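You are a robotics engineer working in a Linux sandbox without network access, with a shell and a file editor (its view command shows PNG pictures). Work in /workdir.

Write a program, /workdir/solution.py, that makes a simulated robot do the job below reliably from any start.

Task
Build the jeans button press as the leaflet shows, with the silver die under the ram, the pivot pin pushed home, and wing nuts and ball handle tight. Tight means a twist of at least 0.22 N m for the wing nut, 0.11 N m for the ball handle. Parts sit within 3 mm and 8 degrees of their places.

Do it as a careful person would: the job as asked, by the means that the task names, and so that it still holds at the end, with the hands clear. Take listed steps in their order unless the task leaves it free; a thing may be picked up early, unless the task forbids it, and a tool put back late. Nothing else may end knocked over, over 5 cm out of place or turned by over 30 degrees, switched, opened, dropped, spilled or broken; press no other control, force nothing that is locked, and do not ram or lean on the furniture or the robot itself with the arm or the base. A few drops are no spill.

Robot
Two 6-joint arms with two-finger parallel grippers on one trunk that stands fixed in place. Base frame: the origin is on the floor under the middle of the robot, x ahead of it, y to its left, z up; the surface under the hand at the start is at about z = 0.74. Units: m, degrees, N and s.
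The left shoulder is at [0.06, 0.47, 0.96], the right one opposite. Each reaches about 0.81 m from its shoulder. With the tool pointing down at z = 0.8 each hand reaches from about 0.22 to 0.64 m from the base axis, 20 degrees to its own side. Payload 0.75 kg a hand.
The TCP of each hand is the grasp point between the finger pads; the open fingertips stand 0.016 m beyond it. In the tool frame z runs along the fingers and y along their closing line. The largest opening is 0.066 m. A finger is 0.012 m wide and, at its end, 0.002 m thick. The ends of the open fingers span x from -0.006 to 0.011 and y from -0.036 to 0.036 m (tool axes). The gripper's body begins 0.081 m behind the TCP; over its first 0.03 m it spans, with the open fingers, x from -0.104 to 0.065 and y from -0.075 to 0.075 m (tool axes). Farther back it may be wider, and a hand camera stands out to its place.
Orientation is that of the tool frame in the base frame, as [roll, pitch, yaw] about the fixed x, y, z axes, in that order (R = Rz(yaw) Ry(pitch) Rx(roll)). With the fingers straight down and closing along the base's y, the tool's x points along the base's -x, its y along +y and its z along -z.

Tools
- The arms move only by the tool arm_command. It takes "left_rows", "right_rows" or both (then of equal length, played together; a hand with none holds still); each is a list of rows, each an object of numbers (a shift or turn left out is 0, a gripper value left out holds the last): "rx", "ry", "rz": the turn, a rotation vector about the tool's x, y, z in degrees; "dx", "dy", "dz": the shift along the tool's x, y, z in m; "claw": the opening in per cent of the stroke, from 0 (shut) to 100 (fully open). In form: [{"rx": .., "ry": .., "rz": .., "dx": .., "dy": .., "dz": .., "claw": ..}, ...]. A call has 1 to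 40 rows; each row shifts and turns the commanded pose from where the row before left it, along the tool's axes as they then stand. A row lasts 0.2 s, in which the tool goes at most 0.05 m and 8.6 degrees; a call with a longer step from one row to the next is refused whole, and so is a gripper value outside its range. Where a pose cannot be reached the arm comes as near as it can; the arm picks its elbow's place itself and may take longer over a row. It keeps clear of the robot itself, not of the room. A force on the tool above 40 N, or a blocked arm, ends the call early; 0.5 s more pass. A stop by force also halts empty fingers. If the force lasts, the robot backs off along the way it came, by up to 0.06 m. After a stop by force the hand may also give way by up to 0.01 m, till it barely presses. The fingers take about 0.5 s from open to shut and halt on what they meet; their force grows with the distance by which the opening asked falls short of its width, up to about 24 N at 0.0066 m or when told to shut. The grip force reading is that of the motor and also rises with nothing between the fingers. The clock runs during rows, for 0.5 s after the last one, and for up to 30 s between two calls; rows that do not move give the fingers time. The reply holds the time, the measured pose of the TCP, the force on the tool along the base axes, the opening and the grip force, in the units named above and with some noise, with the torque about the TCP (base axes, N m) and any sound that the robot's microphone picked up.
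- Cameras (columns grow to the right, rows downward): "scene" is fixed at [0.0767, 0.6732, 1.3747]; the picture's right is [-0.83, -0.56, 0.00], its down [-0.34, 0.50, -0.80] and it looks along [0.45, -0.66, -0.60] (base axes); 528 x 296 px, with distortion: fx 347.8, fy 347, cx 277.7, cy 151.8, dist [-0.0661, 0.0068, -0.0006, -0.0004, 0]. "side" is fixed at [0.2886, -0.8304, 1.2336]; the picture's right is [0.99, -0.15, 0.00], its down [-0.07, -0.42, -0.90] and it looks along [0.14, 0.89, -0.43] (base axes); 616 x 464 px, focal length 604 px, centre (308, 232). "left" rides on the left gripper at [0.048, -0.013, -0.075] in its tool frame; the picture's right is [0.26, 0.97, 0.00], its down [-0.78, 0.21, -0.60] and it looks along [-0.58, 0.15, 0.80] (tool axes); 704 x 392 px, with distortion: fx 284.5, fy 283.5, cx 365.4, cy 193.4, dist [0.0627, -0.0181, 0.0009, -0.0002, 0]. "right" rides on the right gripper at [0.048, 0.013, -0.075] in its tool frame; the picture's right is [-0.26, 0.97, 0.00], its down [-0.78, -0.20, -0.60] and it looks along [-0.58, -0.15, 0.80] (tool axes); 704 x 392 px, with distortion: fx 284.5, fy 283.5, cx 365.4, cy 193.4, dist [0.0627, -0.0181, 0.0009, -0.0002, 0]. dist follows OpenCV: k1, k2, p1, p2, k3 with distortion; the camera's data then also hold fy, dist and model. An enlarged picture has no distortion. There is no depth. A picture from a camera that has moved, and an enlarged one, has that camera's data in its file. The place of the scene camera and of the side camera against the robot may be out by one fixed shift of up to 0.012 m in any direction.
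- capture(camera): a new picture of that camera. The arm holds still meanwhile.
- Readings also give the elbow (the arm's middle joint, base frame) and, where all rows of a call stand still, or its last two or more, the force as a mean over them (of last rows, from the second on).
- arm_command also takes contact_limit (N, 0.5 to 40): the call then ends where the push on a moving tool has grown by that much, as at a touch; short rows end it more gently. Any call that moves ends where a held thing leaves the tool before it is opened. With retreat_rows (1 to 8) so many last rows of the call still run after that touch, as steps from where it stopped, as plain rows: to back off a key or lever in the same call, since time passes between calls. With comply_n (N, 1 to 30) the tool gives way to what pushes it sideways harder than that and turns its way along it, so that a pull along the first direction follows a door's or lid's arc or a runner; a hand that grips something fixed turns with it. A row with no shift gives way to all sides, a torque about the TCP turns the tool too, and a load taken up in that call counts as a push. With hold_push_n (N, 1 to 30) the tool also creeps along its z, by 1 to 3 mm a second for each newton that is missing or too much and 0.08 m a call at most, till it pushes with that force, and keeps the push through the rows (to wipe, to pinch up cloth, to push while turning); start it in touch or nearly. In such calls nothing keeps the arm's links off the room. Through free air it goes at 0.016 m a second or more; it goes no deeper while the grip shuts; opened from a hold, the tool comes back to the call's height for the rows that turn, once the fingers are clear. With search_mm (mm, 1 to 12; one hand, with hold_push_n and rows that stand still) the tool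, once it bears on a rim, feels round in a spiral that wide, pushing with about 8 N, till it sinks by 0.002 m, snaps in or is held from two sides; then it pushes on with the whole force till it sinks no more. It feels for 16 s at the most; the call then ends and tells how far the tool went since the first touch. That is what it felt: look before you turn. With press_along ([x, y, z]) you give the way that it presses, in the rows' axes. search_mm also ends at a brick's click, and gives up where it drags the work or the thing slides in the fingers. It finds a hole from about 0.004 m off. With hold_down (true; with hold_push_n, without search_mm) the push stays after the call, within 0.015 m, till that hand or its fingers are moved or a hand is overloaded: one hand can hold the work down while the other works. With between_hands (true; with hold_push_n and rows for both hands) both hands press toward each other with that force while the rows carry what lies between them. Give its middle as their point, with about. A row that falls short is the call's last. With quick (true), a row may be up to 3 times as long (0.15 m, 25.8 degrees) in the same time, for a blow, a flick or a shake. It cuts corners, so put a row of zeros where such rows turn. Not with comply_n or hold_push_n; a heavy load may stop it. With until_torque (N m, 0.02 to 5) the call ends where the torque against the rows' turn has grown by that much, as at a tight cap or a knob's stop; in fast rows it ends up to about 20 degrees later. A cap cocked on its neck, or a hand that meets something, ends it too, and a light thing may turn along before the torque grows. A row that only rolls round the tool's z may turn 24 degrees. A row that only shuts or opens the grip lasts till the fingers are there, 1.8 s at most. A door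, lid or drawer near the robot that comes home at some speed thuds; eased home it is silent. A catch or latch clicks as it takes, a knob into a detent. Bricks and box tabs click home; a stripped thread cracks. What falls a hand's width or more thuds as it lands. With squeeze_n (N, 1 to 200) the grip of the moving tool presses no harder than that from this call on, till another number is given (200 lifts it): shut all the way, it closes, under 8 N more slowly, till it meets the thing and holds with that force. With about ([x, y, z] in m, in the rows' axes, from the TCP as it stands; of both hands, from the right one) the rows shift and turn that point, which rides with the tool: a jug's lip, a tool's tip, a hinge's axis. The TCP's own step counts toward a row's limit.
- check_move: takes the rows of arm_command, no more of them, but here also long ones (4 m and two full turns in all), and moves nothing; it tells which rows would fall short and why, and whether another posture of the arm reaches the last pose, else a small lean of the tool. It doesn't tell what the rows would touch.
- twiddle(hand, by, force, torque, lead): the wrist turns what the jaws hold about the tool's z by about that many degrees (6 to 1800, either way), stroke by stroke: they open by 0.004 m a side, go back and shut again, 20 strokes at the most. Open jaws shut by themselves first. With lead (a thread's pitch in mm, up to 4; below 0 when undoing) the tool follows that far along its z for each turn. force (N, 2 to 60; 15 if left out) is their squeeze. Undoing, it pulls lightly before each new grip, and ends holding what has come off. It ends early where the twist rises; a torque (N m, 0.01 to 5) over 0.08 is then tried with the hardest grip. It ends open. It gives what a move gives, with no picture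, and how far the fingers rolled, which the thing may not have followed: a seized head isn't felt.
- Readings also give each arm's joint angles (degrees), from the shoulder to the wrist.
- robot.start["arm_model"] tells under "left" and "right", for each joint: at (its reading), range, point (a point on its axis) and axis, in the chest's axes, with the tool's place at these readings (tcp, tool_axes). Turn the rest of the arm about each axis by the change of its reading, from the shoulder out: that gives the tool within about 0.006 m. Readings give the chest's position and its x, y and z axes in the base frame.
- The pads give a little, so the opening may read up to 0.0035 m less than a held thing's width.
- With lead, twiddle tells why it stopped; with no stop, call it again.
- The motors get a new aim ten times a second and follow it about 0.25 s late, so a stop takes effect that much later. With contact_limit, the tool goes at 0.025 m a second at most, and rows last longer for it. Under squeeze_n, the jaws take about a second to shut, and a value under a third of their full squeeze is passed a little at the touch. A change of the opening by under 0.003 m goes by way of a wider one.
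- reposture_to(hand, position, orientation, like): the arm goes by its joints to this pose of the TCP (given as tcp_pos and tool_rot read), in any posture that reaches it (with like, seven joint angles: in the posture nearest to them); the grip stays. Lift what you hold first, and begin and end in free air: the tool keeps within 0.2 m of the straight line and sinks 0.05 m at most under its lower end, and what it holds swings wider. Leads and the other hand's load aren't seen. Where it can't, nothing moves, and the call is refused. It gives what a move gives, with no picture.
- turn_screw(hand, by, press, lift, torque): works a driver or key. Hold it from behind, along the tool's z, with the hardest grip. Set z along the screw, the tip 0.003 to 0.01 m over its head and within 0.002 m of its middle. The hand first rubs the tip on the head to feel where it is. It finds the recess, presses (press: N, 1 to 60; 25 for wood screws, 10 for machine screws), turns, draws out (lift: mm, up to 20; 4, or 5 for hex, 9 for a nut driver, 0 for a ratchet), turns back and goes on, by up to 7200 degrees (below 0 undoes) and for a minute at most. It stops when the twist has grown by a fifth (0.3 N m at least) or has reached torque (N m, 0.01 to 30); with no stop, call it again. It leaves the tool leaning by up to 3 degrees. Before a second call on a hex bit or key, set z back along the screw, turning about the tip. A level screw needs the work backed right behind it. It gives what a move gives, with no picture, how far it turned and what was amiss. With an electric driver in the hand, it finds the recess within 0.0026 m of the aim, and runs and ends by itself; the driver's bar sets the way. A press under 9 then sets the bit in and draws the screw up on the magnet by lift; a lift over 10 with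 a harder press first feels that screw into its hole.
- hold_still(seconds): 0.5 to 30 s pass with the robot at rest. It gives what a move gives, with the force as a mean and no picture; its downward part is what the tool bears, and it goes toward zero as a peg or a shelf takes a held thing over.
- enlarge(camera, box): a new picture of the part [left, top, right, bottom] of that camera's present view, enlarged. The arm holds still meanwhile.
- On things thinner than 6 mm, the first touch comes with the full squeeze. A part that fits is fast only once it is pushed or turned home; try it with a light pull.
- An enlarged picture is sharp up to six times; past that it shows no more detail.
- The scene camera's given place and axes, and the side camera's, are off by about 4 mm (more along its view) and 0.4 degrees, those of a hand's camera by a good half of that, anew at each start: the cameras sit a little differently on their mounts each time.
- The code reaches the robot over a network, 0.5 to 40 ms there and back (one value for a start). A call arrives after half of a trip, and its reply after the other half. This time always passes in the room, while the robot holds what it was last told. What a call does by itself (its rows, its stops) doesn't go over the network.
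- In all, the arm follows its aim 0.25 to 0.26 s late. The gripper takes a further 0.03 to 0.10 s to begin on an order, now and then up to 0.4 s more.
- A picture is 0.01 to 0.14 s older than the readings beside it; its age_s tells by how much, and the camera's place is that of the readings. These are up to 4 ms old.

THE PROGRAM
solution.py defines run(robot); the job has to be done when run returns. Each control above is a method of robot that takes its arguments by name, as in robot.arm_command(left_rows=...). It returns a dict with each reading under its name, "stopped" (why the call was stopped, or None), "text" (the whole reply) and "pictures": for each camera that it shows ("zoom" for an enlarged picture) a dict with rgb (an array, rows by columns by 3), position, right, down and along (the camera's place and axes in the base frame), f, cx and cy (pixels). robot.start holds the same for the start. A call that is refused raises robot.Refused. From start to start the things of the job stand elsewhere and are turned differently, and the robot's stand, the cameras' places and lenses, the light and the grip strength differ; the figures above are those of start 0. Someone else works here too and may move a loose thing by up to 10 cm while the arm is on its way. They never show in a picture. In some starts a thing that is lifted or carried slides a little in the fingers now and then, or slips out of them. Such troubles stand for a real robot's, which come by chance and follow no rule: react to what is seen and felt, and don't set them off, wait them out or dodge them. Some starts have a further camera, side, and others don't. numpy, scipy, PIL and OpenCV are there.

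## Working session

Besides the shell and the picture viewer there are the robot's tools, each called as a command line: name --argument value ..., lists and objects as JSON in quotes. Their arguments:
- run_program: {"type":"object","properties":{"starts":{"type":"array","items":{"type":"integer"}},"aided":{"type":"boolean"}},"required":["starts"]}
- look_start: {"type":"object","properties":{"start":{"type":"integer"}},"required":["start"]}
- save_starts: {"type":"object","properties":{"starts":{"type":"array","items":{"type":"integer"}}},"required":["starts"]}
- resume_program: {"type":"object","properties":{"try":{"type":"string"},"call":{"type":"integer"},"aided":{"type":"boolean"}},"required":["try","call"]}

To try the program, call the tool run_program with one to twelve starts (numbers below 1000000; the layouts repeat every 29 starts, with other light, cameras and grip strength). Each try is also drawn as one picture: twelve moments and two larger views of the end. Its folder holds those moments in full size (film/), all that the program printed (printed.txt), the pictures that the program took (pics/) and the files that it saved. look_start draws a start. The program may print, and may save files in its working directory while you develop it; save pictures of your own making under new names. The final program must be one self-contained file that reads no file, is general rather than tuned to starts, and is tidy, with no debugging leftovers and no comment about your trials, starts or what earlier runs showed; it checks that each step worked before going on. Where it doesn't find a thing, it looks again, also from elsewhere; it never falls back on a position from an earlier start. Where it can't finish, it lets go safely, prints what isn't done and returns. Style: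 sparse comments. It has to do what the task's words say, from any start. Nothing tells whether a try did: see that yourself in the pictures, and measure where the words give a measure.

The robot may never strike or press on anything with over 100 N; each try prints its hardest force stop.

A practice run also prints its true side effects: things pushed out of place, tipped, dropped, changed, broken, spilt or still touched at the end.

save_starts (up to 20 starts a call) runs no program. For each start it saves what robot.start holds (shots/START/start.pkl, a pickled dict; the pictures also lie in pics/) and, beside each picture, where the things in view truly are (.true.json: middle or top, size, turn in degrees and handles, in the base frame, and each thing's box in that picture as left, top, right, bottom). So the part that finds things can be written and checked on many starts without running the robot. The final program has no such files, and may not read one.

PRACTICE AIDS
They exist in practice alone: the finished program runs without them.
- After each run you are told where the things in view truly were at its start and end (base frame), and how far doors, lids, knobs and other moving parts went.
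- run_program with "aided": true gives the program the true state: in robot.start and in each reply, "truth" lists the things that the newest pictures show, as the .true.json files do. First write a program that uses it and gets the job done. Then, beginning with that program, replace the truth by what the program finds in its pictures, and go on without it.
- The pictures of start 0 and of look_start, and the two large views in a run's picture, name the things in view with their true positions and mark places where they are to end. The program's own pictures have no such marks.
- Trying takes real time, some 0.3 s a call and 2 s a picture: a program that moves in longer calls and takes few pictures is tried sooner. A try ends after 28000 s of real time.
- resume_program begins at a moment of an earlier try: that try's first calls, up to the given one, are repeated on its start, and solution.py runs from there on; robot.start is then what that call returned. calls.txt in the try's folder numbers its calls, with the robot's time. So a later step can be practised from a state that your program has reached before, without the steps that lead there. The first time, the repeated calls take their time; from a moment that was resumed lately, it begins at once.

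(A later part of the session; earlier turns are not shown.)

```bash
cd /workdir && cat src/job.py | head -700
```

```text
PARK = (0.24, 0.52, 1.05)
# Where each hand looks to take in its side of the board: ahead of the base and outward from it, and the picture's spin.
SURVEY = ((-0.18, 0.34, 0), (-0.05, 0.38, 0), (0.1, 0.33, 0), (0.1, 0.07, 0), (-0.16, 0.04, 0), (-0.08, 0.12, 100), (-0.02, 0.2, -110))
HALVES = ((0.03, 0, 0.53, 0.5), (0.47, 0, 0.97, 0.5))
TIGHT = {'wing nut': 0.22, 'ball': 0.11}
LOOSE = ('lever', 'pin', 'ball')
PITCH, JOINT_DRAG = 0.001, 0.08


class Seat:
    """Where a part belongs on its target (mm), how deep it goes past the rim, and how far off it still finds its way in."""

    def __init__(self, kind, target, place, depth, capture, short=0.0, lead=(0, 0, 0), R=None):
        self.kind, self.target, self.local = kind, target, at(np.eye(4), *place, R)
        self.depth, self.capture, self.short, self.lead = depth / 1000, capture / 1000, short / 1000, np.divide(lead, 1000)
        self.twist = {'frame': 0.4, 'lever': 1.0, 'pin': 2.0}.get(kind, 6) * DEG
        self.slant = {'frame': 1.0, 'ram': 1.2, 'lever': 1.5}.get(kind, 2.5) * DEG

    @property
    def P(self):
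        return self.target.T @ self.local

    @property
    def way(self):
        return -self.P[:3, 2]

    def judge(self, stance, space):
        """What it costs that the camera cannot see the seat from this stance, or that a threaded part cannot be turned far."""
        rim = apply(stance.P, self.lead + UP * (self.depth - self.short + 0.001))
        cost = 1.5 * (self.target is space.scene.base and self.kind != 'frame' and space.scene.hidden(rim, space.arm.eye(stance.lifted)[:3, 3]))
        if self.kind == 'frame':
            screens = [(fingers(round(stance.hold.width * 1000)), stance.lifted, 0), (SHAPES['frame'], stance.lifted @ stance.hold.G, 0)]
            cost += 0.15 * max(60 - len(edge_points(space.arm.outlook(stance.lifted), self.target.shape, self.target.T, screens, 500)[0]), 0)
        if self.kind in TIGHT:
            short = 12 - len(arc(space, stance.T, stance.q, stance.P, stance.opening, 12))
            cost += 0.3 * short + 0.5 * max(short - 6, 0)
        return cost

    def station(self, P):
        spins, out = 1 if SPINS.get(self.kind) == 1 else 24, P[:3, 2]
        return Station(shifted(P, out * self.short), out * (self.depth - self.short + 0.012), spins, 0.003, seat=self.judge)


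class Mover:
    """Moves the two arms about the scene, one at a time."""

    def __init__(self, robot):
        self.robot, self.scene = robot, Scene()
        self.arms = [Arm(robot, side) for side in ('left', 'right')]
        base, frame, lever = self.scene.base, self.scene.frame, self.scene.lever
        seats = ([Seat('frame', base, (5, 13, 20), 19, 1.3)]
                 + [Seat('washer', base, (x, 13, 29.9), 9.1, 1.6, 5.5) for x in (-80, 90)]
                 + [Seat('wing nut', base, (x, 13, 31.9), 7.1, 1.4, 5.5) for x in (-80, 90)]
                 + [Seat('silver die', frame, (-30, 0, 0.5), 9.4, 1.2), Seat('brass die', base, (-45, -35, 10.6), 9.4, 1.2),
                    Seat('black die', base, (15, -35, 10.6), 9.4, 1.2), Seat('spring', frame, (-30.2, 0, 109), 6, 1.8),
                    Seat('ram', frame, (-30.2, 0, 62), 73, 1.8), Seat('lever', frame, (-40.2, 0, 148.2), 21.8, 0.9, lead=(68, 0, 0)),
                    Seat('pin', frame, (28, 17.6, 158.2), 31, 1.4, 6, R=rot([math.pi / 2, 0, 0])),
                    Seat('ball', lever, (-72, 0, 7.7), 8.3, 1.4, 6.7)])
        for part, seat in zip(self.scene.parts, seats):
            part.seat = seat

    def space(self, arm, *but):
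        return Space(self.scene, arm, self.scene.points(*but))

    def go(self, arm, q, **options):
        part, G = arm.held or (None, None)
        space = self.space(arm, part)
        if not arm.in_step:
            arm.resync()
        if arm.heavy:
            goals = [q] + [arm.turned_to(q[:3] + np.radians([0, k, -2 * k]), arm.fk(q)[:3, :3], q) for k in (1, 2, 3)]
            paths = (space.carry(arm.q, goal, arm.hold, G, toil) for toil in (0.97, 1.1) for goal in goals if goal is not None)
            path, options = next(filter(None, paths), None), {'rest': True}
        else:
            path = q is not None and space.route(arm.q, q, arm.width, part and (part.shape, G))
        if not path:
            stash(noway=(arm.side, arm.q, q, arm.width, part and (part.kind, G)), errors=arm.errors, parts=[(p.kind, p.T) for p in self.scene.things(part)])
            raise Setback('no free way')
        note('go', arm.side, len(path), np.degrees(q))
        arm.parked = False
        arm.drive(path, pace=0.025 if part else 0.04, corners=len(path) < 12, **options)
        if np.abs(arm.q - path[-1]).max() > 8 * DEG:
            raise Setback('the arm did not get there')

    def parking(self, arm):
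        return arm.ik(pose(tool_axes(0.3 * arm.sign, 0), np.multiply(PARK, (1, arm.sign, 1))))

    def use(self, arm):
        """Parks every other arm."""
        for other in self.arms:
            if other is not arm and not other.parked:
                self.go(other, self.parking(other))
                other.parked = True

    def widest(self, arm, poses, least, *but):
        """The widest useful opening that is free at these poses."""
        space = self.space(arm, *but)
        need = min([0.004] + [space.gap(T, least) - 0.0003 for T in poses])
        for opening in np.minimum(least + np.array([0.014, 0.009, 0.004]), STROKE):
            if min(space.gap(T, opening) for T in poses) > need:
                return opening
        return least

    def reach(self, arm, T, entry):
        """Brings the fingers along their own line to T."""
        for back, pace in ((entry - 0.014, 0.012), (0.014, 0.008), (0.002, 0.005)):
            arm.slide(shifted(T, -T[:3, 2] * back), pace=pace)
            if back > 0.01 and not arm.settle(shifted(T, -T[:3, 2] * back), 0.0035 if back > 0.015 else 0.002):
                break
        else:
            arm.settle(T)
        if np.linalg.norm(arm.miss(T, TIP)[0]) > 0.0035:
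            raise Setback('something is in the way')

    def withdraw(self, arm, distance=0.04):
        """Draws the fingers back along their own line, or else upward."""
        T = arm.tool
        for way, share in itertools.product((-T[:3, 2], unit(UP - T[:3, 2]), UP), (1, 0.6)):
            path = arm.line(shifted(T, way * distance * share))
            if path:
                return arm.drive(path, pace=0.012)
        arm.drive([arm.q - (0, distance / 0.5, 0, 0, 0, 0)], pace=0.012)


class Lookout(Mover):
    """Finds things and measures where they are."""

    def survey(self):
        """Calibrates both arms over the board, and finds the base and all the parts."""
        scene, shift = self.scene, self.wander()
        for arm in self.arms:
            arm.resync()
            arm.drive([self.parking(arm)], opening=STROKE)
            arm.parked = True
        pictures = [*self.robot.start['pictures'].values(), self.robot.capture(camera='scene')['pictures']['scene']]
        scene.base.T = spot_base([View(picture) for picture in pictures])
        scene.board.T = scene.holders.T = pose(None, scene.base.T[:3, 3])
        views, bases = [], []
        for arm in self.arms:
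            own = self.scan(arm, shift)
            arm.calibrate(own)
            bases.append(find_base([arm.locate(view) for view in own if view.dist.any()]))
            views += own
        arm.shift(*np.round((bases[0] - bases[1])[:2, 3] / GRID) * GRID)
        views = [view.arm.locate(view) for view in views]
        scene.base.T = bases[0]
        scene.board.T = scene.holders.T = find_board([view for view in views if view.dist.any()], bases[0][:3, 3])
        self.seek(scene.parts, views)
        for one, other in (scene.parts[1:3], scene.parts[3:5]):
            if one.T is None or other.T is not None and (one.centre - other.centre) @ scene.base.T[:3, 0] > 0:
                one.T, other.T = other.T, one.T

    def wander(self):
        """A new shift for the places from which the board is scanned."""
        self.scans = getattr(self, 'scans', -1) + 1
        return min(self.scans, 1) * 0.05 * rot_z(2.4 * self.scans)[:, 1]

    def scan(self, arm, shift):
        """Pictures of this arm's side of the board."""
        self.use(arm)
        views, space = [], self.space(arm)
        for x, y, spin in SURVEY:
            point = self.scene.board.T[:3, 3] + shift + (x, y * arm.sign, 0)
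            for slant, yaw, distance in itertools.product((12, 20, 28, 36, 44), (0, 15, 30), (0.31, 0.35, 0.39)):
                T = arm.facing(point, distance, -yaw * DEG * arm.sign, slant * DEG, spin * DEG * arm.sign)
                q = arm.ik(T, reach=0.58)
                if q is not None and T[2, 3] > 0.97 and T[0, 3] > 0.18 and min(space.gap(T, STROKE), space.forearm(q)) > 0.012:
                    self.go(arm, q, rest=True, opening=STROKE)
                    whole = arm.look()
                    views += [whole] + [arm.enlarged(np.multiply(box, (whole.w, whole.h) * 2)) for box in HALVES]
                    break
        return views

    def viewers(self, point, count):
        """Brings one arm after another to see the point, each time from a new side."""
        options, rays = [], []
        for arm, slant, yaw, distance, spin in itertools.product(self.arms, (15, 30, 42, 55), range(0, 360, 30), (0.25, 0.32), (0, 90, -90)):
            T = arm.facing(point, distance, yaw * DEG, slant * DEG, spin * DEG)
            if T[2, 3] > 0.9 and T[0, 3] > 0.2 and T[1, 3] * arm.sign > -0.25:
                options.append((float(strain(arm, T)) + abs(slant - 35) / 40 + 5 * distance, arm, T, unit(arm.eye(T)[:3, 3] - point)))
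        spaces = {arm: self.space(arm) for arm in self.arms}
        for _ in range(count):
            options.sort(key=lambda option: option[0] + 0.3 * option[1].parked + sum(12 * max(option[3] @ ray - 0.7, 0) for ray in rays))
            for cost, arm, T, ray in options:
                q = arm.solve(T)[0]
                if cost < 6 and min(spaces[arm].gap(T, STROKE), spaces[arm].forearm(q)) > 0.015 and not self.scene.hidden(point + ray * 0.035, point + ray * 0.25):
                    rays.append(ray)
                    self.use(arm)
                    self.go(arm, q, rest=True, opening=STROKE)
                    yield arm
                    break

    def seek(self, wanted, views=()):
        """Finds parts that are missing or in doubt: in the pictures at hand, by a closer look, then all over the board."""
        scene, views, seen, spots = self.scene, list(views), [], []
        for turn in range(5):
            doubtful = [part for part in scene.parts if part.doubtful and all(math.dist(part.centre[:2], other[:2]) > 0.04 for other in seen)]
            places, fresh = [part.centre for part in doubtful] + spots, len(views)
            if doubtful and not turn:
                self.use(None)
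            for part in doubtful:
                part.T, part.doubtful = None, False
            missing = [part for part in scene.parts if part.T is None]
            if not any(part in wanted or part in doubtful for part in missing):
                break
            for place in places:
                if all(math.dist(place[:2], other[:2]) > 0.04 for other in seen):
                    seen.append(np.r_[place[:2], scene.support(place) + 0.01])
                    for arm in self.viewers(seen[-1], 2):
                        views += filter(None, (arm.look(), arm.zoom(seen[-1:], 0.1)))
            if len(views) == fresh and (turn or not views):
                shift = self.wander()
                views += [view for arm in self.arms for view in self.scan(arm, shift)]
            for part in missing:
                if part.kind in TINTS:
                    part.T = find_tinted(scene, views, part)
            spots = Search(scene, [view for view in views if not view.dist.any()]).find([part for part in missing if part.kind not in TINTS])
            note('seek', turn, len(views), 'missing', [p.kind for p in scene.parts if p.T is None], 'doubtful', [p.kind for p in scene.parts if p.doubtful], len(spots))
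        for part in scene.parts:
            part.doubtful = False

    def seek_press(self):
        base = self.scene.base
        T = find_base([arm.look() for arm in self.viewers(base.centre + UP * 0.01, 3)])
        self.scene.move(base, T if T[:3, 0] @ base.T[:3, 0] > 0 else T @ pose(rot_z(math.pi)))
        base.doubtful = False

    def blockers(self, part, eye, T):
        found, ray = [], apply(T, part.shape.middle) - eye
        for other in self.scene.things(part):
            share = np.clip((other.centre - eye) @ ray / (ray @ ray), 0, 1)
            if np.linalg.norm(other.centre - eye - share * ray) < other.shape.radius + part.shape.radius:
                found.append((other.shape, other.T, -0.0002))
        return found

    def refit(self, arm, part, prior, reach, starts=(), enough=0.6):
        """Fits a part in a new close picture, from its last pose and if need be from others; returns as fit_shape does."""
        view = arm.zoom(apply(part.T, part.shape.corners), 0.012)
        if view is None:
            return part.T, 0.0, 0
        blockers = self.blockers(part, view.T[:3, 3], part.T)
        fits = [fit_shape([view], part.shape, part.T, prior, reach, blockers)]
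        if fits[0][1] < enough:
            fits += [fit_shape([view], part.shape, T, prior, reach, blockers) for T in starts]
        T, share, count = max(fits, key=lambda fit: fit[1] * fit[2] / (fit[2] + 15))
        note('  fit', part.kind, (apply(T, part.shape.middle) - part.centre) * 1e3, np.degrees(rotvec(T[:3, :3] @ part.T[:3, :3].T)), share, count, len(fits))
        stash(kind=part.kind, T0=part.T, T=T, views=[(view.T, view.n)])
        return T, share, count

    def verify(self, arm, part):
        """Measures a loose part from near by, and tells whether it is still there."""
        starts = [shifted(part.T, rot_z(k * math.pi / 3)[:, 0] * 0.007) for k in range(6)]
        T, share, count = self.refit(arm, part, play(part.kind, part.T, 3), 0.005, starts, 0.52)
        part.doubtful = share < 0.47
        if not part.doubtful:
            part.T = T
        return not part.doubtful

    def gauge(self, arm):
        """Measures how the part sits in the fingers."""
        part, G = arm.held
        centre = apply(inv(G) @ arm.hold.G, arm.hold.centre)
        view = arm.zoom(apply(arm.tool @ G, part.shape.corners), 0.008)
        if view is None or arm.width < arm.hold.width - 0.006:
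            raise Setback('the %s has slipped' % part.kind)
        due, axes = view.tool @ G, view.tool[:3, :3]
        blockers, prior = self.blockers(part, view.T[:3, 3], due), leeway((1, 0.3, 0.7), (1, 1.5, 1), axes)
        if len(edge_points(view, part.shape, due, blockers, 260)[0]) < 0.7 * len(edge_points(view, part.shape, due, (), 260)[0]):
            note('  gauge: hidden')
            return

        def tried(pivot, x, z, spin=0):
            start = shifted(turned(due @ pose(rot_z(spin * DEG)), apply(due, centre), axes[:, 1] * pivot * DEG), axes @ (x, 0, z) / 1000)
< truncated lines 276-434 >
...   continue
            push = np.eye(6)[1] * 0.0018 / np.linalg.norm(swing)
            if stalls > 2:
                sway = 0.002 * np.array([math.cos(2.4 * stalls), math.sin(2.4 * stalls)]) @ side + shift - way * gap
                J = arm.levers(point)[:3] * (1, not swung, not swung, 1, 1, 0)
                arm.step(J.T @ np.linalg.solve(J @ J.T + 1e-3 * np.eye(3), sway + way * 0.0018 * (not swung)) + push * swung, False)
                trace[-1] += 'W'
            elif swung:
                arm.step(push, gap > 0.003, 0.7)
            else:
                care = weights(0.4, 0.6 * seat.slant / DEG, way, 0.7, 0.6 * seat.twist / DEG)
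                arm.nudge(aside * (gap > 0) + way * 0.0025, turn * (gap > 0), point, care, gap > 0.003)
            gain = gap - arm.miss(T, point)[0] @ way
            stalls = stalls + 1 if stalls > 2 or (gap < 0.0025 and gain < 0.0004) else 0
        note('  probe', ' '.join(trace), 'met', met * 1e3, 'turn', np.degrees(turn))
        low, high = {'wing nut': (-0.0048, 0.0018), 'ball': (-0.009, 0.0018)}.get(seat.kind, (-1, -0.0025))
        return low < gap < high, met

    def lower(self, arm, P):
        """Lowers the frame toward P, its pose at the tips of the studs; returns as probe does.

        The shoulder cannot lift it out there. So the wrist is set first, for the place to which one joint alone then swings it.
        """
        G = arm.held[1]
        T, point, holes = P @ inv(G), G[:3, 3], apply(G, [(-0.085, 0, 0), (0.085, 0, 0)])
        fall = 1 if arm.fitted(T, point, [0, 1, 2, 3, 4, 5])[1] > arm.q[1] + 0.8 * DEG else 2
        q = arm.fitted(T, point, sorted({0, fall, 2, 3, 4, 5}))
        if angle_between(arm.fk(q), T) > 3.5 * DEG:
            raise Setback('the frame cannot be held level over the studs')
        q[fall] = arm.q[1] if fall == 1 else q[2] - 2 * DEG
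        arm.drive([q], pace=0.006, free=False, rest=True)
        stalls, fixes, begun, met, trace = 0, 0, False, np.zeros(3), []
        for _ in range(60):
            q = arm.fitted(T, point, [fall, 3, 4, 5])
            trim = (q - arm.q) * (0, 0, 0, 1, 1, 1)
            aside = (apply(arm.fk(q - trim), holes) - apply(arm.fk(q), holes)) * (1, 1, 0)
            gaps = (apply(arm.tool, holes) - apply(T, holes))[:, 2]
            trace.append('%.1f/%.1f' % (np.linalg.norm(aside, axis=1).max() * 1e3, gaps.mean() * 1e3))
            if gaps.min() > -0.001 and stalls < 3:
                met = aside.mean(0)
            if gaps.max() < -0.003 or stalls > (9 if gaps.min() > 0.003 else 6 if fall == 1 else 3):
                break
            if gaps.min() > 0.0015 and fixes < (14 if begun else 8) and np.linalg.norm(aside, axis=1).max() > (0.0009 if begun else 0.0005):
                arm.ease(0.55 * trim, fall)
                fixes += 1
                trace[-1] += 'T'
                continue
            push = np.clip(0.35 * gaps.min(), 0.0018, 0.007) / -arm.levers(point)[2, fall]
            arm.step(np.eye(6)[fall] * push, gaps.min() > 0.003 and stalls < 4, 0.75 if fall == 1 else 0.5)
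            gain = gaps.mean() - (apply(arm.tool, point) - apply(T, point))[2]
            stalls, begun = stalls + 1 if gain < 0.0006 else 0, True
        note('  lower', fall, ' '.join(trace), 'met', met * 1e3, 'gaps', gaps * 1e3, 'turn', np.degrees(arm.miss(T, point)[1]))
        return gaps.max() < -0.003, met

    def peek(self, arm, ball):
        """Holds the ball aside, so that the camera sees the end of the lever."""
        seat, G, frame, space = ball.seat, arm.held[1], self.scene.frame, self.space(arm, ball)
        marks = apply(seat.P, [(x, y, 0) for x in (-0.01, 0.01) for y in (-0.006, 0.006)] + [UP * seat.depth])
        over = shifted(matched(seat.P, arm.tool @ G), UP * (seat.depth + 0.016)) @ inv(G)
        for far, yaw in itertools.product((0.012, 0.022, 0.032, 0.045, 0.06), range(0, 360, 30)):
            T = shifted(over, rot_z(yaw * DEG)[:, 0] * far)
            view, screens = arm.outlook(T), ((ball.shape, T @ G), (fingers(32), T), (frame.shape, frame.T))
            if view.inside(view.project(marks), 25).all() and not any(
                    shape.hides(apply(inv(U), marks), apply(inv(U), view.T[:3, 3]), 0.003).any() for shape, U in screens):
                path = space.gap(T, arm.width, (ball.shape, G)) > 0.006 and arm.line(T)
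                if path:
                    note('  peek', far * 1e3, yaw)
                    return arm.drive(path, pace=0.008, rest=True)

    def feed(self, arm, part):
        """Feeds the held part into its seat, trying nearby places till it goes in."""
        seat = part.seat
        side = np.linalg.svd([seat.way])[2][1:]
        spots = np.stack(np.meshgrid(*[np.arange(-12, 13) * 0.0003] * 2), -1).reshape(-1, 2)
        chance = (1 + np.sum(spots ** 2, 1) / 0.001 ** 2) ** -2.5

        def caught(place):
            return np.exp(-(np.linalg.norm(spots - place, axis=-1) / seat.capture) ** 4)

        for _ in range(7):
            self.gauge(arm)
            if part.kind == 'ball':
                self.peek(arm, part)
            self.aim(arm, seat.target, apply(seat.P, seat.lead) - seat.way * seat.depth)
            way, G = seat.way, arm.held[1]
            P = seat.P if SPINS.get(part.kind) == 1 else matched(seat.P, arm.tool @ G)
            T = shifted(P, -way * seat.short) @ inv(G)
            if arm.ik(T, arm.q) is None or self.space(arm, part).gap(T, arm.width) < -0.002:
                raise Setback('the %s has shifted too far in the fingers' % part.kind)
            offset = spots[np.argmax(caught(spots[:, None]) @ chance)] @ side
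            rim = shifted(P, offset - way * seat.depth)
            inside, met = self.lower(arm, rim) if arm.heavy else self.probe(arm, seat, rim)
            if inside and (self.start_thread if part.kind in TIGHT else self.push_in)(arm, part, shifted(P, (offset + met) / 2)):
                return
            chance *= 1 - 0.8 * caught(side @ (offset + met))
            self.hover(arm, shifted(P, -way * (seat.depth + 0.006)) @ inv(G), way)
        raise Setback('the %s does not go in' % part.kind)

    def push_in(self, arm, part, P):
        """Takes a part that is past the rim on toward P; returns whether it is in far enough to be let go."""
        seat = part.seat
        P, lead = shifted(P, -seat.way * seat.short), seat.lead if part.kind in ('frame', 'lever') else arm.hold.centre
        if part.kind == 'pin':
            arm.slide(P @ inv(arm.held[1]), pace=0.004, free=False)
        patience, allowed = {'pin': (2, 0.015), 'frame': (5, 0.0045)}.get(part.kind, (8, 0.003))
        inside = self.press(arm, P, seat.way, lead, 0 if seat.short else 0.0015, patience) < allowed
        if inside and part.kind == 'lever':
            # On top of a cheek the lever swivels in the fingers unfelt.
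            self.gauge(arm)
            return (apply(part.T, lead) - apply(P, lead))[2] < 0.011
        return inside

    def start_thread(self, arm, part, P):
        """Turns the held part on its stud as far as the arm can, with a light push; returns whether the thread has caught."""
        now = arm.tool @ arm.held[1]
        S = matched(shifted(P, UP * (now[2, 3] - P[2, 3] - 0.0015)), now)
        path = arc(self.space(arm, part), S @ inv(arm.held[1]), arm.q, S, arm.stance.opening, 24)
        note('  start thread', len(path) * 6)
        if path:
            arm.drive(path, pace=0.014, free=False)
        part.turns = len(path) * ARC / (2 * math.pi)
        return self.threaded(arm, part)

    def threaded(self, arm, part):
        """Pulls lightly: a part on its thread stays where it is, or brings along what it is screwed to."""
        seat, G, ball = part.seat, arm.held[1], part.kind == 'ball'
        start, stud, lever, frame = arm.tool, seat.P[:3, 3], self.scene.lever, self.scene.frame
        if ball:
            start = shifted(start, UP * max(stud[2] + seat.short - (start @ G)[2, 3], 0))
            arm.slide(start, pace=0.004, free=False)
            target, hinge, turns = lever, lever.seat.lead + UP * 0.01, (0.3, 2, 2)
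        else:
            target, hinge, turns = frame, apply(inv(frame.T), stud) * (-1.4, 0, 0), (0.4, 1, 0.3)

        def found(view, starts, shift):
            blockers = [(part.shape, view.tool @ G, 0.001)] + [(frame.shape, frame.T, 0)] * ball
            fits = [fit_shape([view], target.shape, T, leeway(shift, turns, T[:3, :3]), 0.0015, blockers, 400, hinge) for T in starts]
            return max(fits, key=lambda fit: fit[1])

        first, centre = arm.look(), apply(target.T, hinge)
        before = found(first, [turned(target.T, centre, UP * yaw * DEG) for yaw in ((0, -1, 1, -2, 2, -3, 3) if ball else (0,))], 0.7)[0]
        start, tip, way, pull = arm.tool, apply(before @ inv(target.T), stud), UP, UP * 0.008
        if ball:
            way, side = unit(np.cross(tip - first.T[:3, 3], before[:3, 0])), lever.seat.P[:3, 1]
            off = (tip - lever.seat.P[:3, 3]) @ side
            pull = max((UP * rise + side * np.clip(aside, -0.004 - off, 0.004 - off) for rise in (0.006, 0.009) for aside in (-0.005, 0.005)),
                       key=lambda pull: abs(pull @ way))
        arm.slide(shifted(start, pull), pace=0.004, free=False)
        if ball:
            arm.settle(shifted(start, pull), 0.0015, G[:3, 3], 3)
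        moved = (arm.tool @ G - start @ G)[:3, 3]
        caught = not ball and moved[2] < 0.0018
        note('  pull', pull * 1e3, 'moved', moved * 1e3, 'seen', moved @ way * 1e3)
        if not caught and abs(moved @ way) > 0.0015:
            swing = np.cross(tip - centre, moved) / np.sum((tip - centre) ** 2)
            after, share, count = found(arm.look(), [turned(before, centre, swing * k) for k in (0, 0.5, 1)], 0.4)
            followed = (apply(after @ inv(before), tip) - tip) @ way / (moved @ way)
            caught = share > 0.35 and followed > 0.5
            note('  followed', followed, share, count)
        tell(part.kind)
        if caught:
            arm.slide(start, pace=0.004, free=False)
        return caught

    def press(self, arm, P, way, lead, beyond, patience=2):
        """Moves the held part on toward P till it is there or stuck; returns how far it is short."""
        T, point, stalls, trace = P @ inv(arm.held[1]), apply(arm.held[1], lead), 0, []
        side = np.linalg.svd([way])[2][1:]
        for _ in range(50):
            shift, turn = arm.miss(T, point)
            gap = shift @ way
            trace.append('%.1f/%.1f' % (np.linalg.norm(shift - way * gap) * 1e3, gap * 1e3))
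            if gap < 0.0005 - beyond or stalls > (1 if gap < 0.0015 else 2 if gap < 0.0025 else patience):
                break
            sway = 0.003 * (stalls > 2) * np.array([math.cos(2.4 * stalls), math.sin(2.4 * stalls)]) @ side
            arm.nudge(0.5 * (shift - way * gap) + sway + way * np.clip(0.6 * gap, 0.0018, 0.005 if stalls < 2 else 0.003), 0.5 * turn,
                      point, weights(0.5, 1, way, 0.7, 0.6 if arm.heavy else 2), False, 0.75)
            stalls = stalls + 1 if gap - arm.miss(T, point)[0] @ way < 0.0004 else 0
        note('  press', ' '.join(trace), 'turn', np.degrees(turn))
        return gap

    def release(self, arm):
        part, G = arm.held
        T = arm.tool
        opening = self.widest(arm, [T, shifted(T, -T[:3, 2] * 0.02)], arm.stance.opening, part)
        part.T, part.doubtful, arm.held = T @ G, True, None
        arm.resync()
        arm.jaws(opening)
        note('  let go', (arm.tool[:3, 3] - T[:3, 3]) * 1e3, opening * 1e3)
        self.withdraw(arm, arm.hold.entry)

    def put_down(self, part, stance):
        arm = stance.hold.arm
        arm.stance = stance
        self.go(arm, stance.q_over)
        with contextlib.suppress(Setback):
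            self.gauge(arm)
        G = arm.held[1]
        P = stance.P if part.kind in SPINS else matched(stance.P, arm.tool @ G)
        T = P @ inv(G)
        if arm.line(T) is None or self.space(arm, part).gap(T, arm.width) < -0.002:
            T = shifted(stance.T, UP * (apply(stance.P, part.shape.corners)[:, 2].min() - apply(stance.T @ G, part.shape.corners)[:, 2].min()))
        self.hover(arm, T, -UP)
        self.press(arm, T @ G, -UP, stance.hold.centre, 0.003)
        self.release(arm)
        part.T = P if P[2, 2] < 0.7 else pose(rot_z(heading(P)), (*P[:2, 3], BOARD_Z))
        if not self.verify(arm, part):
            raise Setback('the %s has not stayed as it was put down' % part.kind)

    def fetch(self, part):
        """Brings the part to just before its seat; returns the arm."""
        for _ in range(5):
            pick, put, last = plan_transfer(self.scene, self.arms, part, part.seat.station(part.seat.P))
            self.pick(part, pick)
            if last:
                put.hold.arm.stance = put
                self.go(put.hold.arm, put.q_over)
                return put.hold.arm
            self.put_down(part, put)
            part.failed.pop()
        raise Setback('no way to bring the %s to its place' % part.kind)

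    def insert(self, part):
        arm = self.fetch(part)
        self.feed(arm, part)
        self.leave_seated(arm, part)

    def leave_seated(self, arm, part):
        """Lets go of a part on its seat, and makes sure that it is there."""
        if arm.held:
            self.release(arm)
        seat = part.seat
        part.T, part.doubtful = seat.P if SPINS.get(part.kind) == 1 else matched(seat.P, part.T), False
        if part.kind in TIGHT or part.kind == 'pin':
            part.T = shifted(part.T, -seat.way * seat.short)
        if part.kind != 'pin':
            self.confirm(arm, part)
        part.built = True
        tell(part.kind)

    def stage(self):
        """Moves parts out from where the press will stand in the way of the hands."""
        goals = {self.scene.base: self.scene.base.T}
        for part in self.scene.parts:
            P = goals[part.seat.target] @ part.seat.local
            if len(goals) > 1 and part.T is not None:
                coming = np.vstack([apply(T, other.shape.skin) for other, T in goals.items()][1:])
                move = plan_transfer(self.scene, self.arms, part, part.seat.station(P), coming)
                if move:
                    note('=== staging', part.kind)
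                    self.pick(part, move[0])
                    self.put_down(part, move[1])
                    part.failed.pop()
            goals[part] = P

    def let_go(self):
        """After a setback: puts down what is held and gets the fingers clear."""
        for arm in self.arms:
            if arm.parked:
                continue
            arm.resync()
            part = arm.held and arm.held[0]
            if part:
                with contextlib.suppress(Halted):
                    arm.jaws(0)
                part.T, part.doubtful = arm.tool @ arm.held[1], True
                if arm.width > 0.001:
```

```bash
cd /workdir && sed -n 274,436p src/job.py
```

```text
        def tried(pivot, x, z, spin=0):
            start = shifted(turned(due @ pose(rot_z(spin * DEG)), apply(due, centre), axes[:, 1] * pivot * DEG), axes @ (x, 0, z) / 1000)
            T, share, _ = fit_shape([view], part.shape, start, prior, 0.003, blockers, pivot=centre)
            return share - 0.008 * abs(pivot) ** 0.8 - 0.012 * math.hypot(x, z) ** 0.6, share, T

        pivots, spins = (0,) if part.kind == 'lever' else (0, -8, 8), range(0, 60, 6) if part.kind == 'pin' else (0,)
        fits = [tried(pivot, 0, 0, spin) for pivot in pivots for spin in spins]
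        if max(fit[1] for fit in fits) < 0.6:
            down = unit(-axes[2, ::2])
            fits += [tried(pivot, *down * far) for pivot in (0, -9, 9, -18, 18) for far in range(0, 33 if part.shape.radius > 0.04 else 13, 4)]
        if max(fit[1] for fit in fits) < 0.6:
            fits += [tried(*start) for start in itertools.product(range(-36, 37, 9), (-5, 0, 5), (-5, 0, 5, 10))]
        _, share, T = max(fits, key=lambda fit: fit[0])
        note('  gauge', part.kind, (apply(T, centre) - apply(due, centre)) @ axes * 1e3, np.degrees(rotvec(T[:3, :3] @ due[:3, :3].T)) @ axes, share, len(fits))
        stash(kind=part.kind, T0=due, T=T, views=[(view.T, view.n)])
        if share < 0.35:
            raise Setback('the %s cannot be made out in the fingers' % part.kind)
        part.T, arm.held = T, (part, inv(view.tool) @ T)

    def aim(self, arm, target, point):
        """Measures where the press, and the target on it, lie as this arm sees them near that point; tells whether it saw the target well."""
        scene, base = self.scene, self.scene.base
        views = [view for view in (arm.look(), arm.zoom([point], 0.03)) if view]
        scene.move(base, matched(pose(None, (*base.T[:2, 3], BOARD_Z)), base.T))
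        if scene.frame.built:
            scene.move(scene.frame, scene.frame.seat.P)
        built = [base] + [part for part in scene.parts if part.built]
        fixed = [part for part in built if part.kind not in LOOSE and part.kind != 'wing nut']
        shape, pivot = joined([(part.shape, inv(base.T) @ part.T) for part in fixed]), apply(inv(base.T), point)
        blockers = [(arm.held[0].shape, views[0].tool @ arm.held[1], 0.0005)] if arm.held else []
        blockers += [(part.shape, part.T, 0.001) for part in built if part not in fixed]

        def tried(x, y, yaw):
            T = turned(at(base.T, x, y, 0), point, UP * yaw * DEG)
            T = fit_shape(views[:1], shape, T, leeway((4, 4, 1.2), (0.3, 0.3, 2)), 0.007, blockers, 500, pivot)[0]
            return fit_shape(views, shape, T, leeway((1, 1, 0.7), (0.2, 0.2, 1)), 0.0015, blockers, 500, pivot)

        fits = [tried(0, 0, 0)]
        if fits[0][1] < 0.6 and fits[0][2] >= 60:
            fits += [tried(*start) for start in ((9, 0, 0), (-9, 0, 0), (0, 9, 0), (0, -9, 0), (0, 0, 4), (0, 0, -4))]
        T, share, count = max(fits, key=lambda fit: fit[1] * fit[2] / (fit[2] + 30))
        note('  aim', (apply(T, pivot) - point) * 1e3, np.degrees(rotvec(T[:3, :3] @ base.T[:3, :3].T)), share, count, len(fits))
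        if count >= 60 and share > 0.4:
            scene.move(base, T)
        elif count >= 200:
            base.doubtful = True
            raise Setback('the press is not where it was')
        blockers = blockers[:bool(arm.held)] + [(part.shape, part.T, -0.0002 if part in fixed else 0.001) for part in built if part is not target]
        pivot = apply(inv(target.T), apply(base.T, pivot))
        if target is scene.lever:
            T, share, count = self.fit_lever(views, blockers, pivot)
        else:
            T, share, count = fit_shape(views, target.shape, target.T, leeway(0.4, (0.15, 0.15, 0.4)), 0.001, blockers, 500, pivot)
        note('  aim', target.kind, (apply(T, pivot) - apply(target.T, pivot)) * 1e3, np.degrees(rotvec(T[:3, :3] @ target.T[:3, :3].T)), share, count)
        stash(kind=target.kind, T0=target.T, T=T, views=[(v.T, v.n) for v in views])
        if share > 0.4:
            scene.move(target, T)
        return share > 0.5

    def fit_lever(self, views, blockers, pivot):
        """The lever's pose in the fork, where it has some play."""
        seat, fits = self.scene.lever.seat, []
        prior, hole = leeway((2.5, 4, 1.2), (1, 1, 1.5), seat.P[:3, :3]), apply(seat.P, seat.lead + UP * 0.01)
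        for yaw, along in itertools.product((0, -1.5, 1.5, -3, 3), (0, -3, 3) if self.scene.pin.built else (0, -3, 3, -6, 6)):
            start = turned(at(seat.P, along, 0, 0), hole, UP * yaw * DEG)
            fits.append(fit_shape(views, SHAPES['lever'], start, prior, 0.003, blockers, 400, pivot, seat.P))
        return max(fits, key=lambda fit: fit[1])

    def confirm(self, arm, part):
        """Makes sure by sight that the part sits where it was put on its seat."""
        seat, local = part.seat, inv(part.seat.P) @ part.T
        starts = [(0, 0, 0, rot_z(spin * DEG)) for spin in range(20, 180, 20) if part.kind == 'wing nut'] + [(0, 0, 5)]
        for k, arm in enumerate(itertools.chain([arm, arm], self.viewers(part.centre, 2))):
            if k:
                self.aim(arm, seat.target, part.centre)
            part.T = seat.P @ local
            T, share, count = self.refit(arm, part, leeway(1.5, (1, 1, 4)), 0.003, [at(part.T, *start) for start in starts], 0.5)
            if count >= 45 and share > 0.45:
                off, part.T = np.linalg.norm(apply(T, part.shape.middle) - part.centre), T
                if off < 0.0035:
                    return
                if k > 1:
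                    raise Setback('the %s is not quite in its place' % part.kind)
        part.doubtful = True
        raise Setback('the %s is not in its place' % part.kind)


class Handler(Lookout):
    """Picks parts up, and puts them down or in."""

    def pick(self, part, stance):
        hold, arm = stance.hold, stance.hold.arm
        part.failed.append(hold)
        self.use(arm)
        self.go(arm, stance.q_entry)
        arm.jaws(self.widest(arm, [between(stance.T, stance.entry, k / 2) for k in range(3)], stance.opening, part))
        before = part.T
        if not self.verify(arm, part):
            part.failed.pop()
            self.scene.doubt(part)
            raise Setback('the %s is not where it was' % part.kind)
        if part.kind not in SPINS:
            part.T = matched(part.T, before)
        P, part.doubtful = part.T @ inv(before) @ stance.P, True
        T = P @ inv(hold.G)
        self.reach(arm, T, hold.entry)
        if hold.grip[3] < 1:
            arm.slide(shifted(T, -UP * 0.003), pace=0.003, free=False)
        arm.resync()
        arm.jaws(0, 10 if part.kind == 'washer' else 200)
        note('  width', arm.width * 1e3, 'of', hold.width * 1e3, 'off', apply(inv(T), arm.tool[:3, 3]) * 1e3)
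        if not hold.width - 0.005 < arm.width < hold.width + 0.003:
            raise Setback('missed the ' + part.kind)
        lying = part.T if part.kind == 'lever' else matched(part.T, P)
        slip = apply(inv(arm.tool) @ lying, hold.centre) - apply(hold.G, hold.centre)
        arm.held, arm.hold, arm.stance = (part, shifted(hold.G, slip * (1, 0, 1))), hold, stance
        self.lift(arm, stance.rise)
        self.gauge(arm)

    def lift(self, arm, rise):
        if arm.heavy:
            path = [arm.turned_to(arm.q[:3] - (0, 0, share * rise[2] / Chain.FORE), arm.tool[:3, :3], arm.q) for share in (0.2, 0.4, 0.6, 0.8, 1)]
            arm.drive([q for q in path if q is not None] or [arm.q], free=False)
        else:
            arm.slide(shifted(arm.tool, rise), pace=0.008)

    def hover(self, arm, T, way):
        """Brings the tool to a little before T, so that it comes on from there."""
        gap = (T[:3, 3] - arm.tool[:3, 3]) @ way
        if arm.heavy:
            return self.lift(arm, UP * (0.013 - gap)) if gap < 0.008 else None
        if gap < 0.011:
            arm.slide(shifted(arm.tool, way * (gap - 0.016)), pace=0.006)
        arm.slide(shifted(T, -way * (0.009 if abs(way[2]) > 0.5 else 0.006)), pace=0.004)

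    def probe(self, arm, seat, P):
        """Feeds the held part toward P, its pose at the rim; returns whether it went in, and where it met the rim."""
        way, G = seat.way, arm.held[1]
        T, point = P @ inv(G), apply(G, seat.lead)
        self.hover(arm, T, way)
        side = np.linalg.svd([way])[2][1:]
        stalls, fixes, met, trace = 0, 0, None, []
        for _ in range(60):
            shift, turn = arm.miss(T, point)
            swing = arm.levers(point)[:3, 1]
            swung = unit(swing) @ way > 0.8
            line = unit(swing) if swung else way
            gap = shift @ way
            aside = shift - line * gap / (line @ way)
            trace.append('%.1f/%.1f' % (np.linalg.norm(aside) * 1e3, gap * 1e3))
            if stalls < 3 and (gap > -0.001 or met is None):
                met = way * gap - shift
            if gap < -0.0025 or stalls > (5 if seat.kind in TIGHT and gap < -0.0004 else 8):
                break
            askew = abs(turn[2]) > seat.twist or np.linalg.norm(turn[:2]) > seat.slant
            care = weights(0.3, 0.5 * seat.slant / DEG, line, 2.5, 0.6 * seat.twist / DEG)
            if gap > 0.0015 and fixes < 14 and (askew or np.linalg.norm(aside) > 0.0006 + 0.1 * max(gap - 0.004, 0)):
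                arm.nudge(aside + line * min(gap - 0.004, 0), turn, point, care)
                fixes += 1
                trace[-1] += 'T'
                continue
            push = np.eye(6)[1] * 0.0018 / np.linalg.norm(swing)
            if stalls > 2:
```

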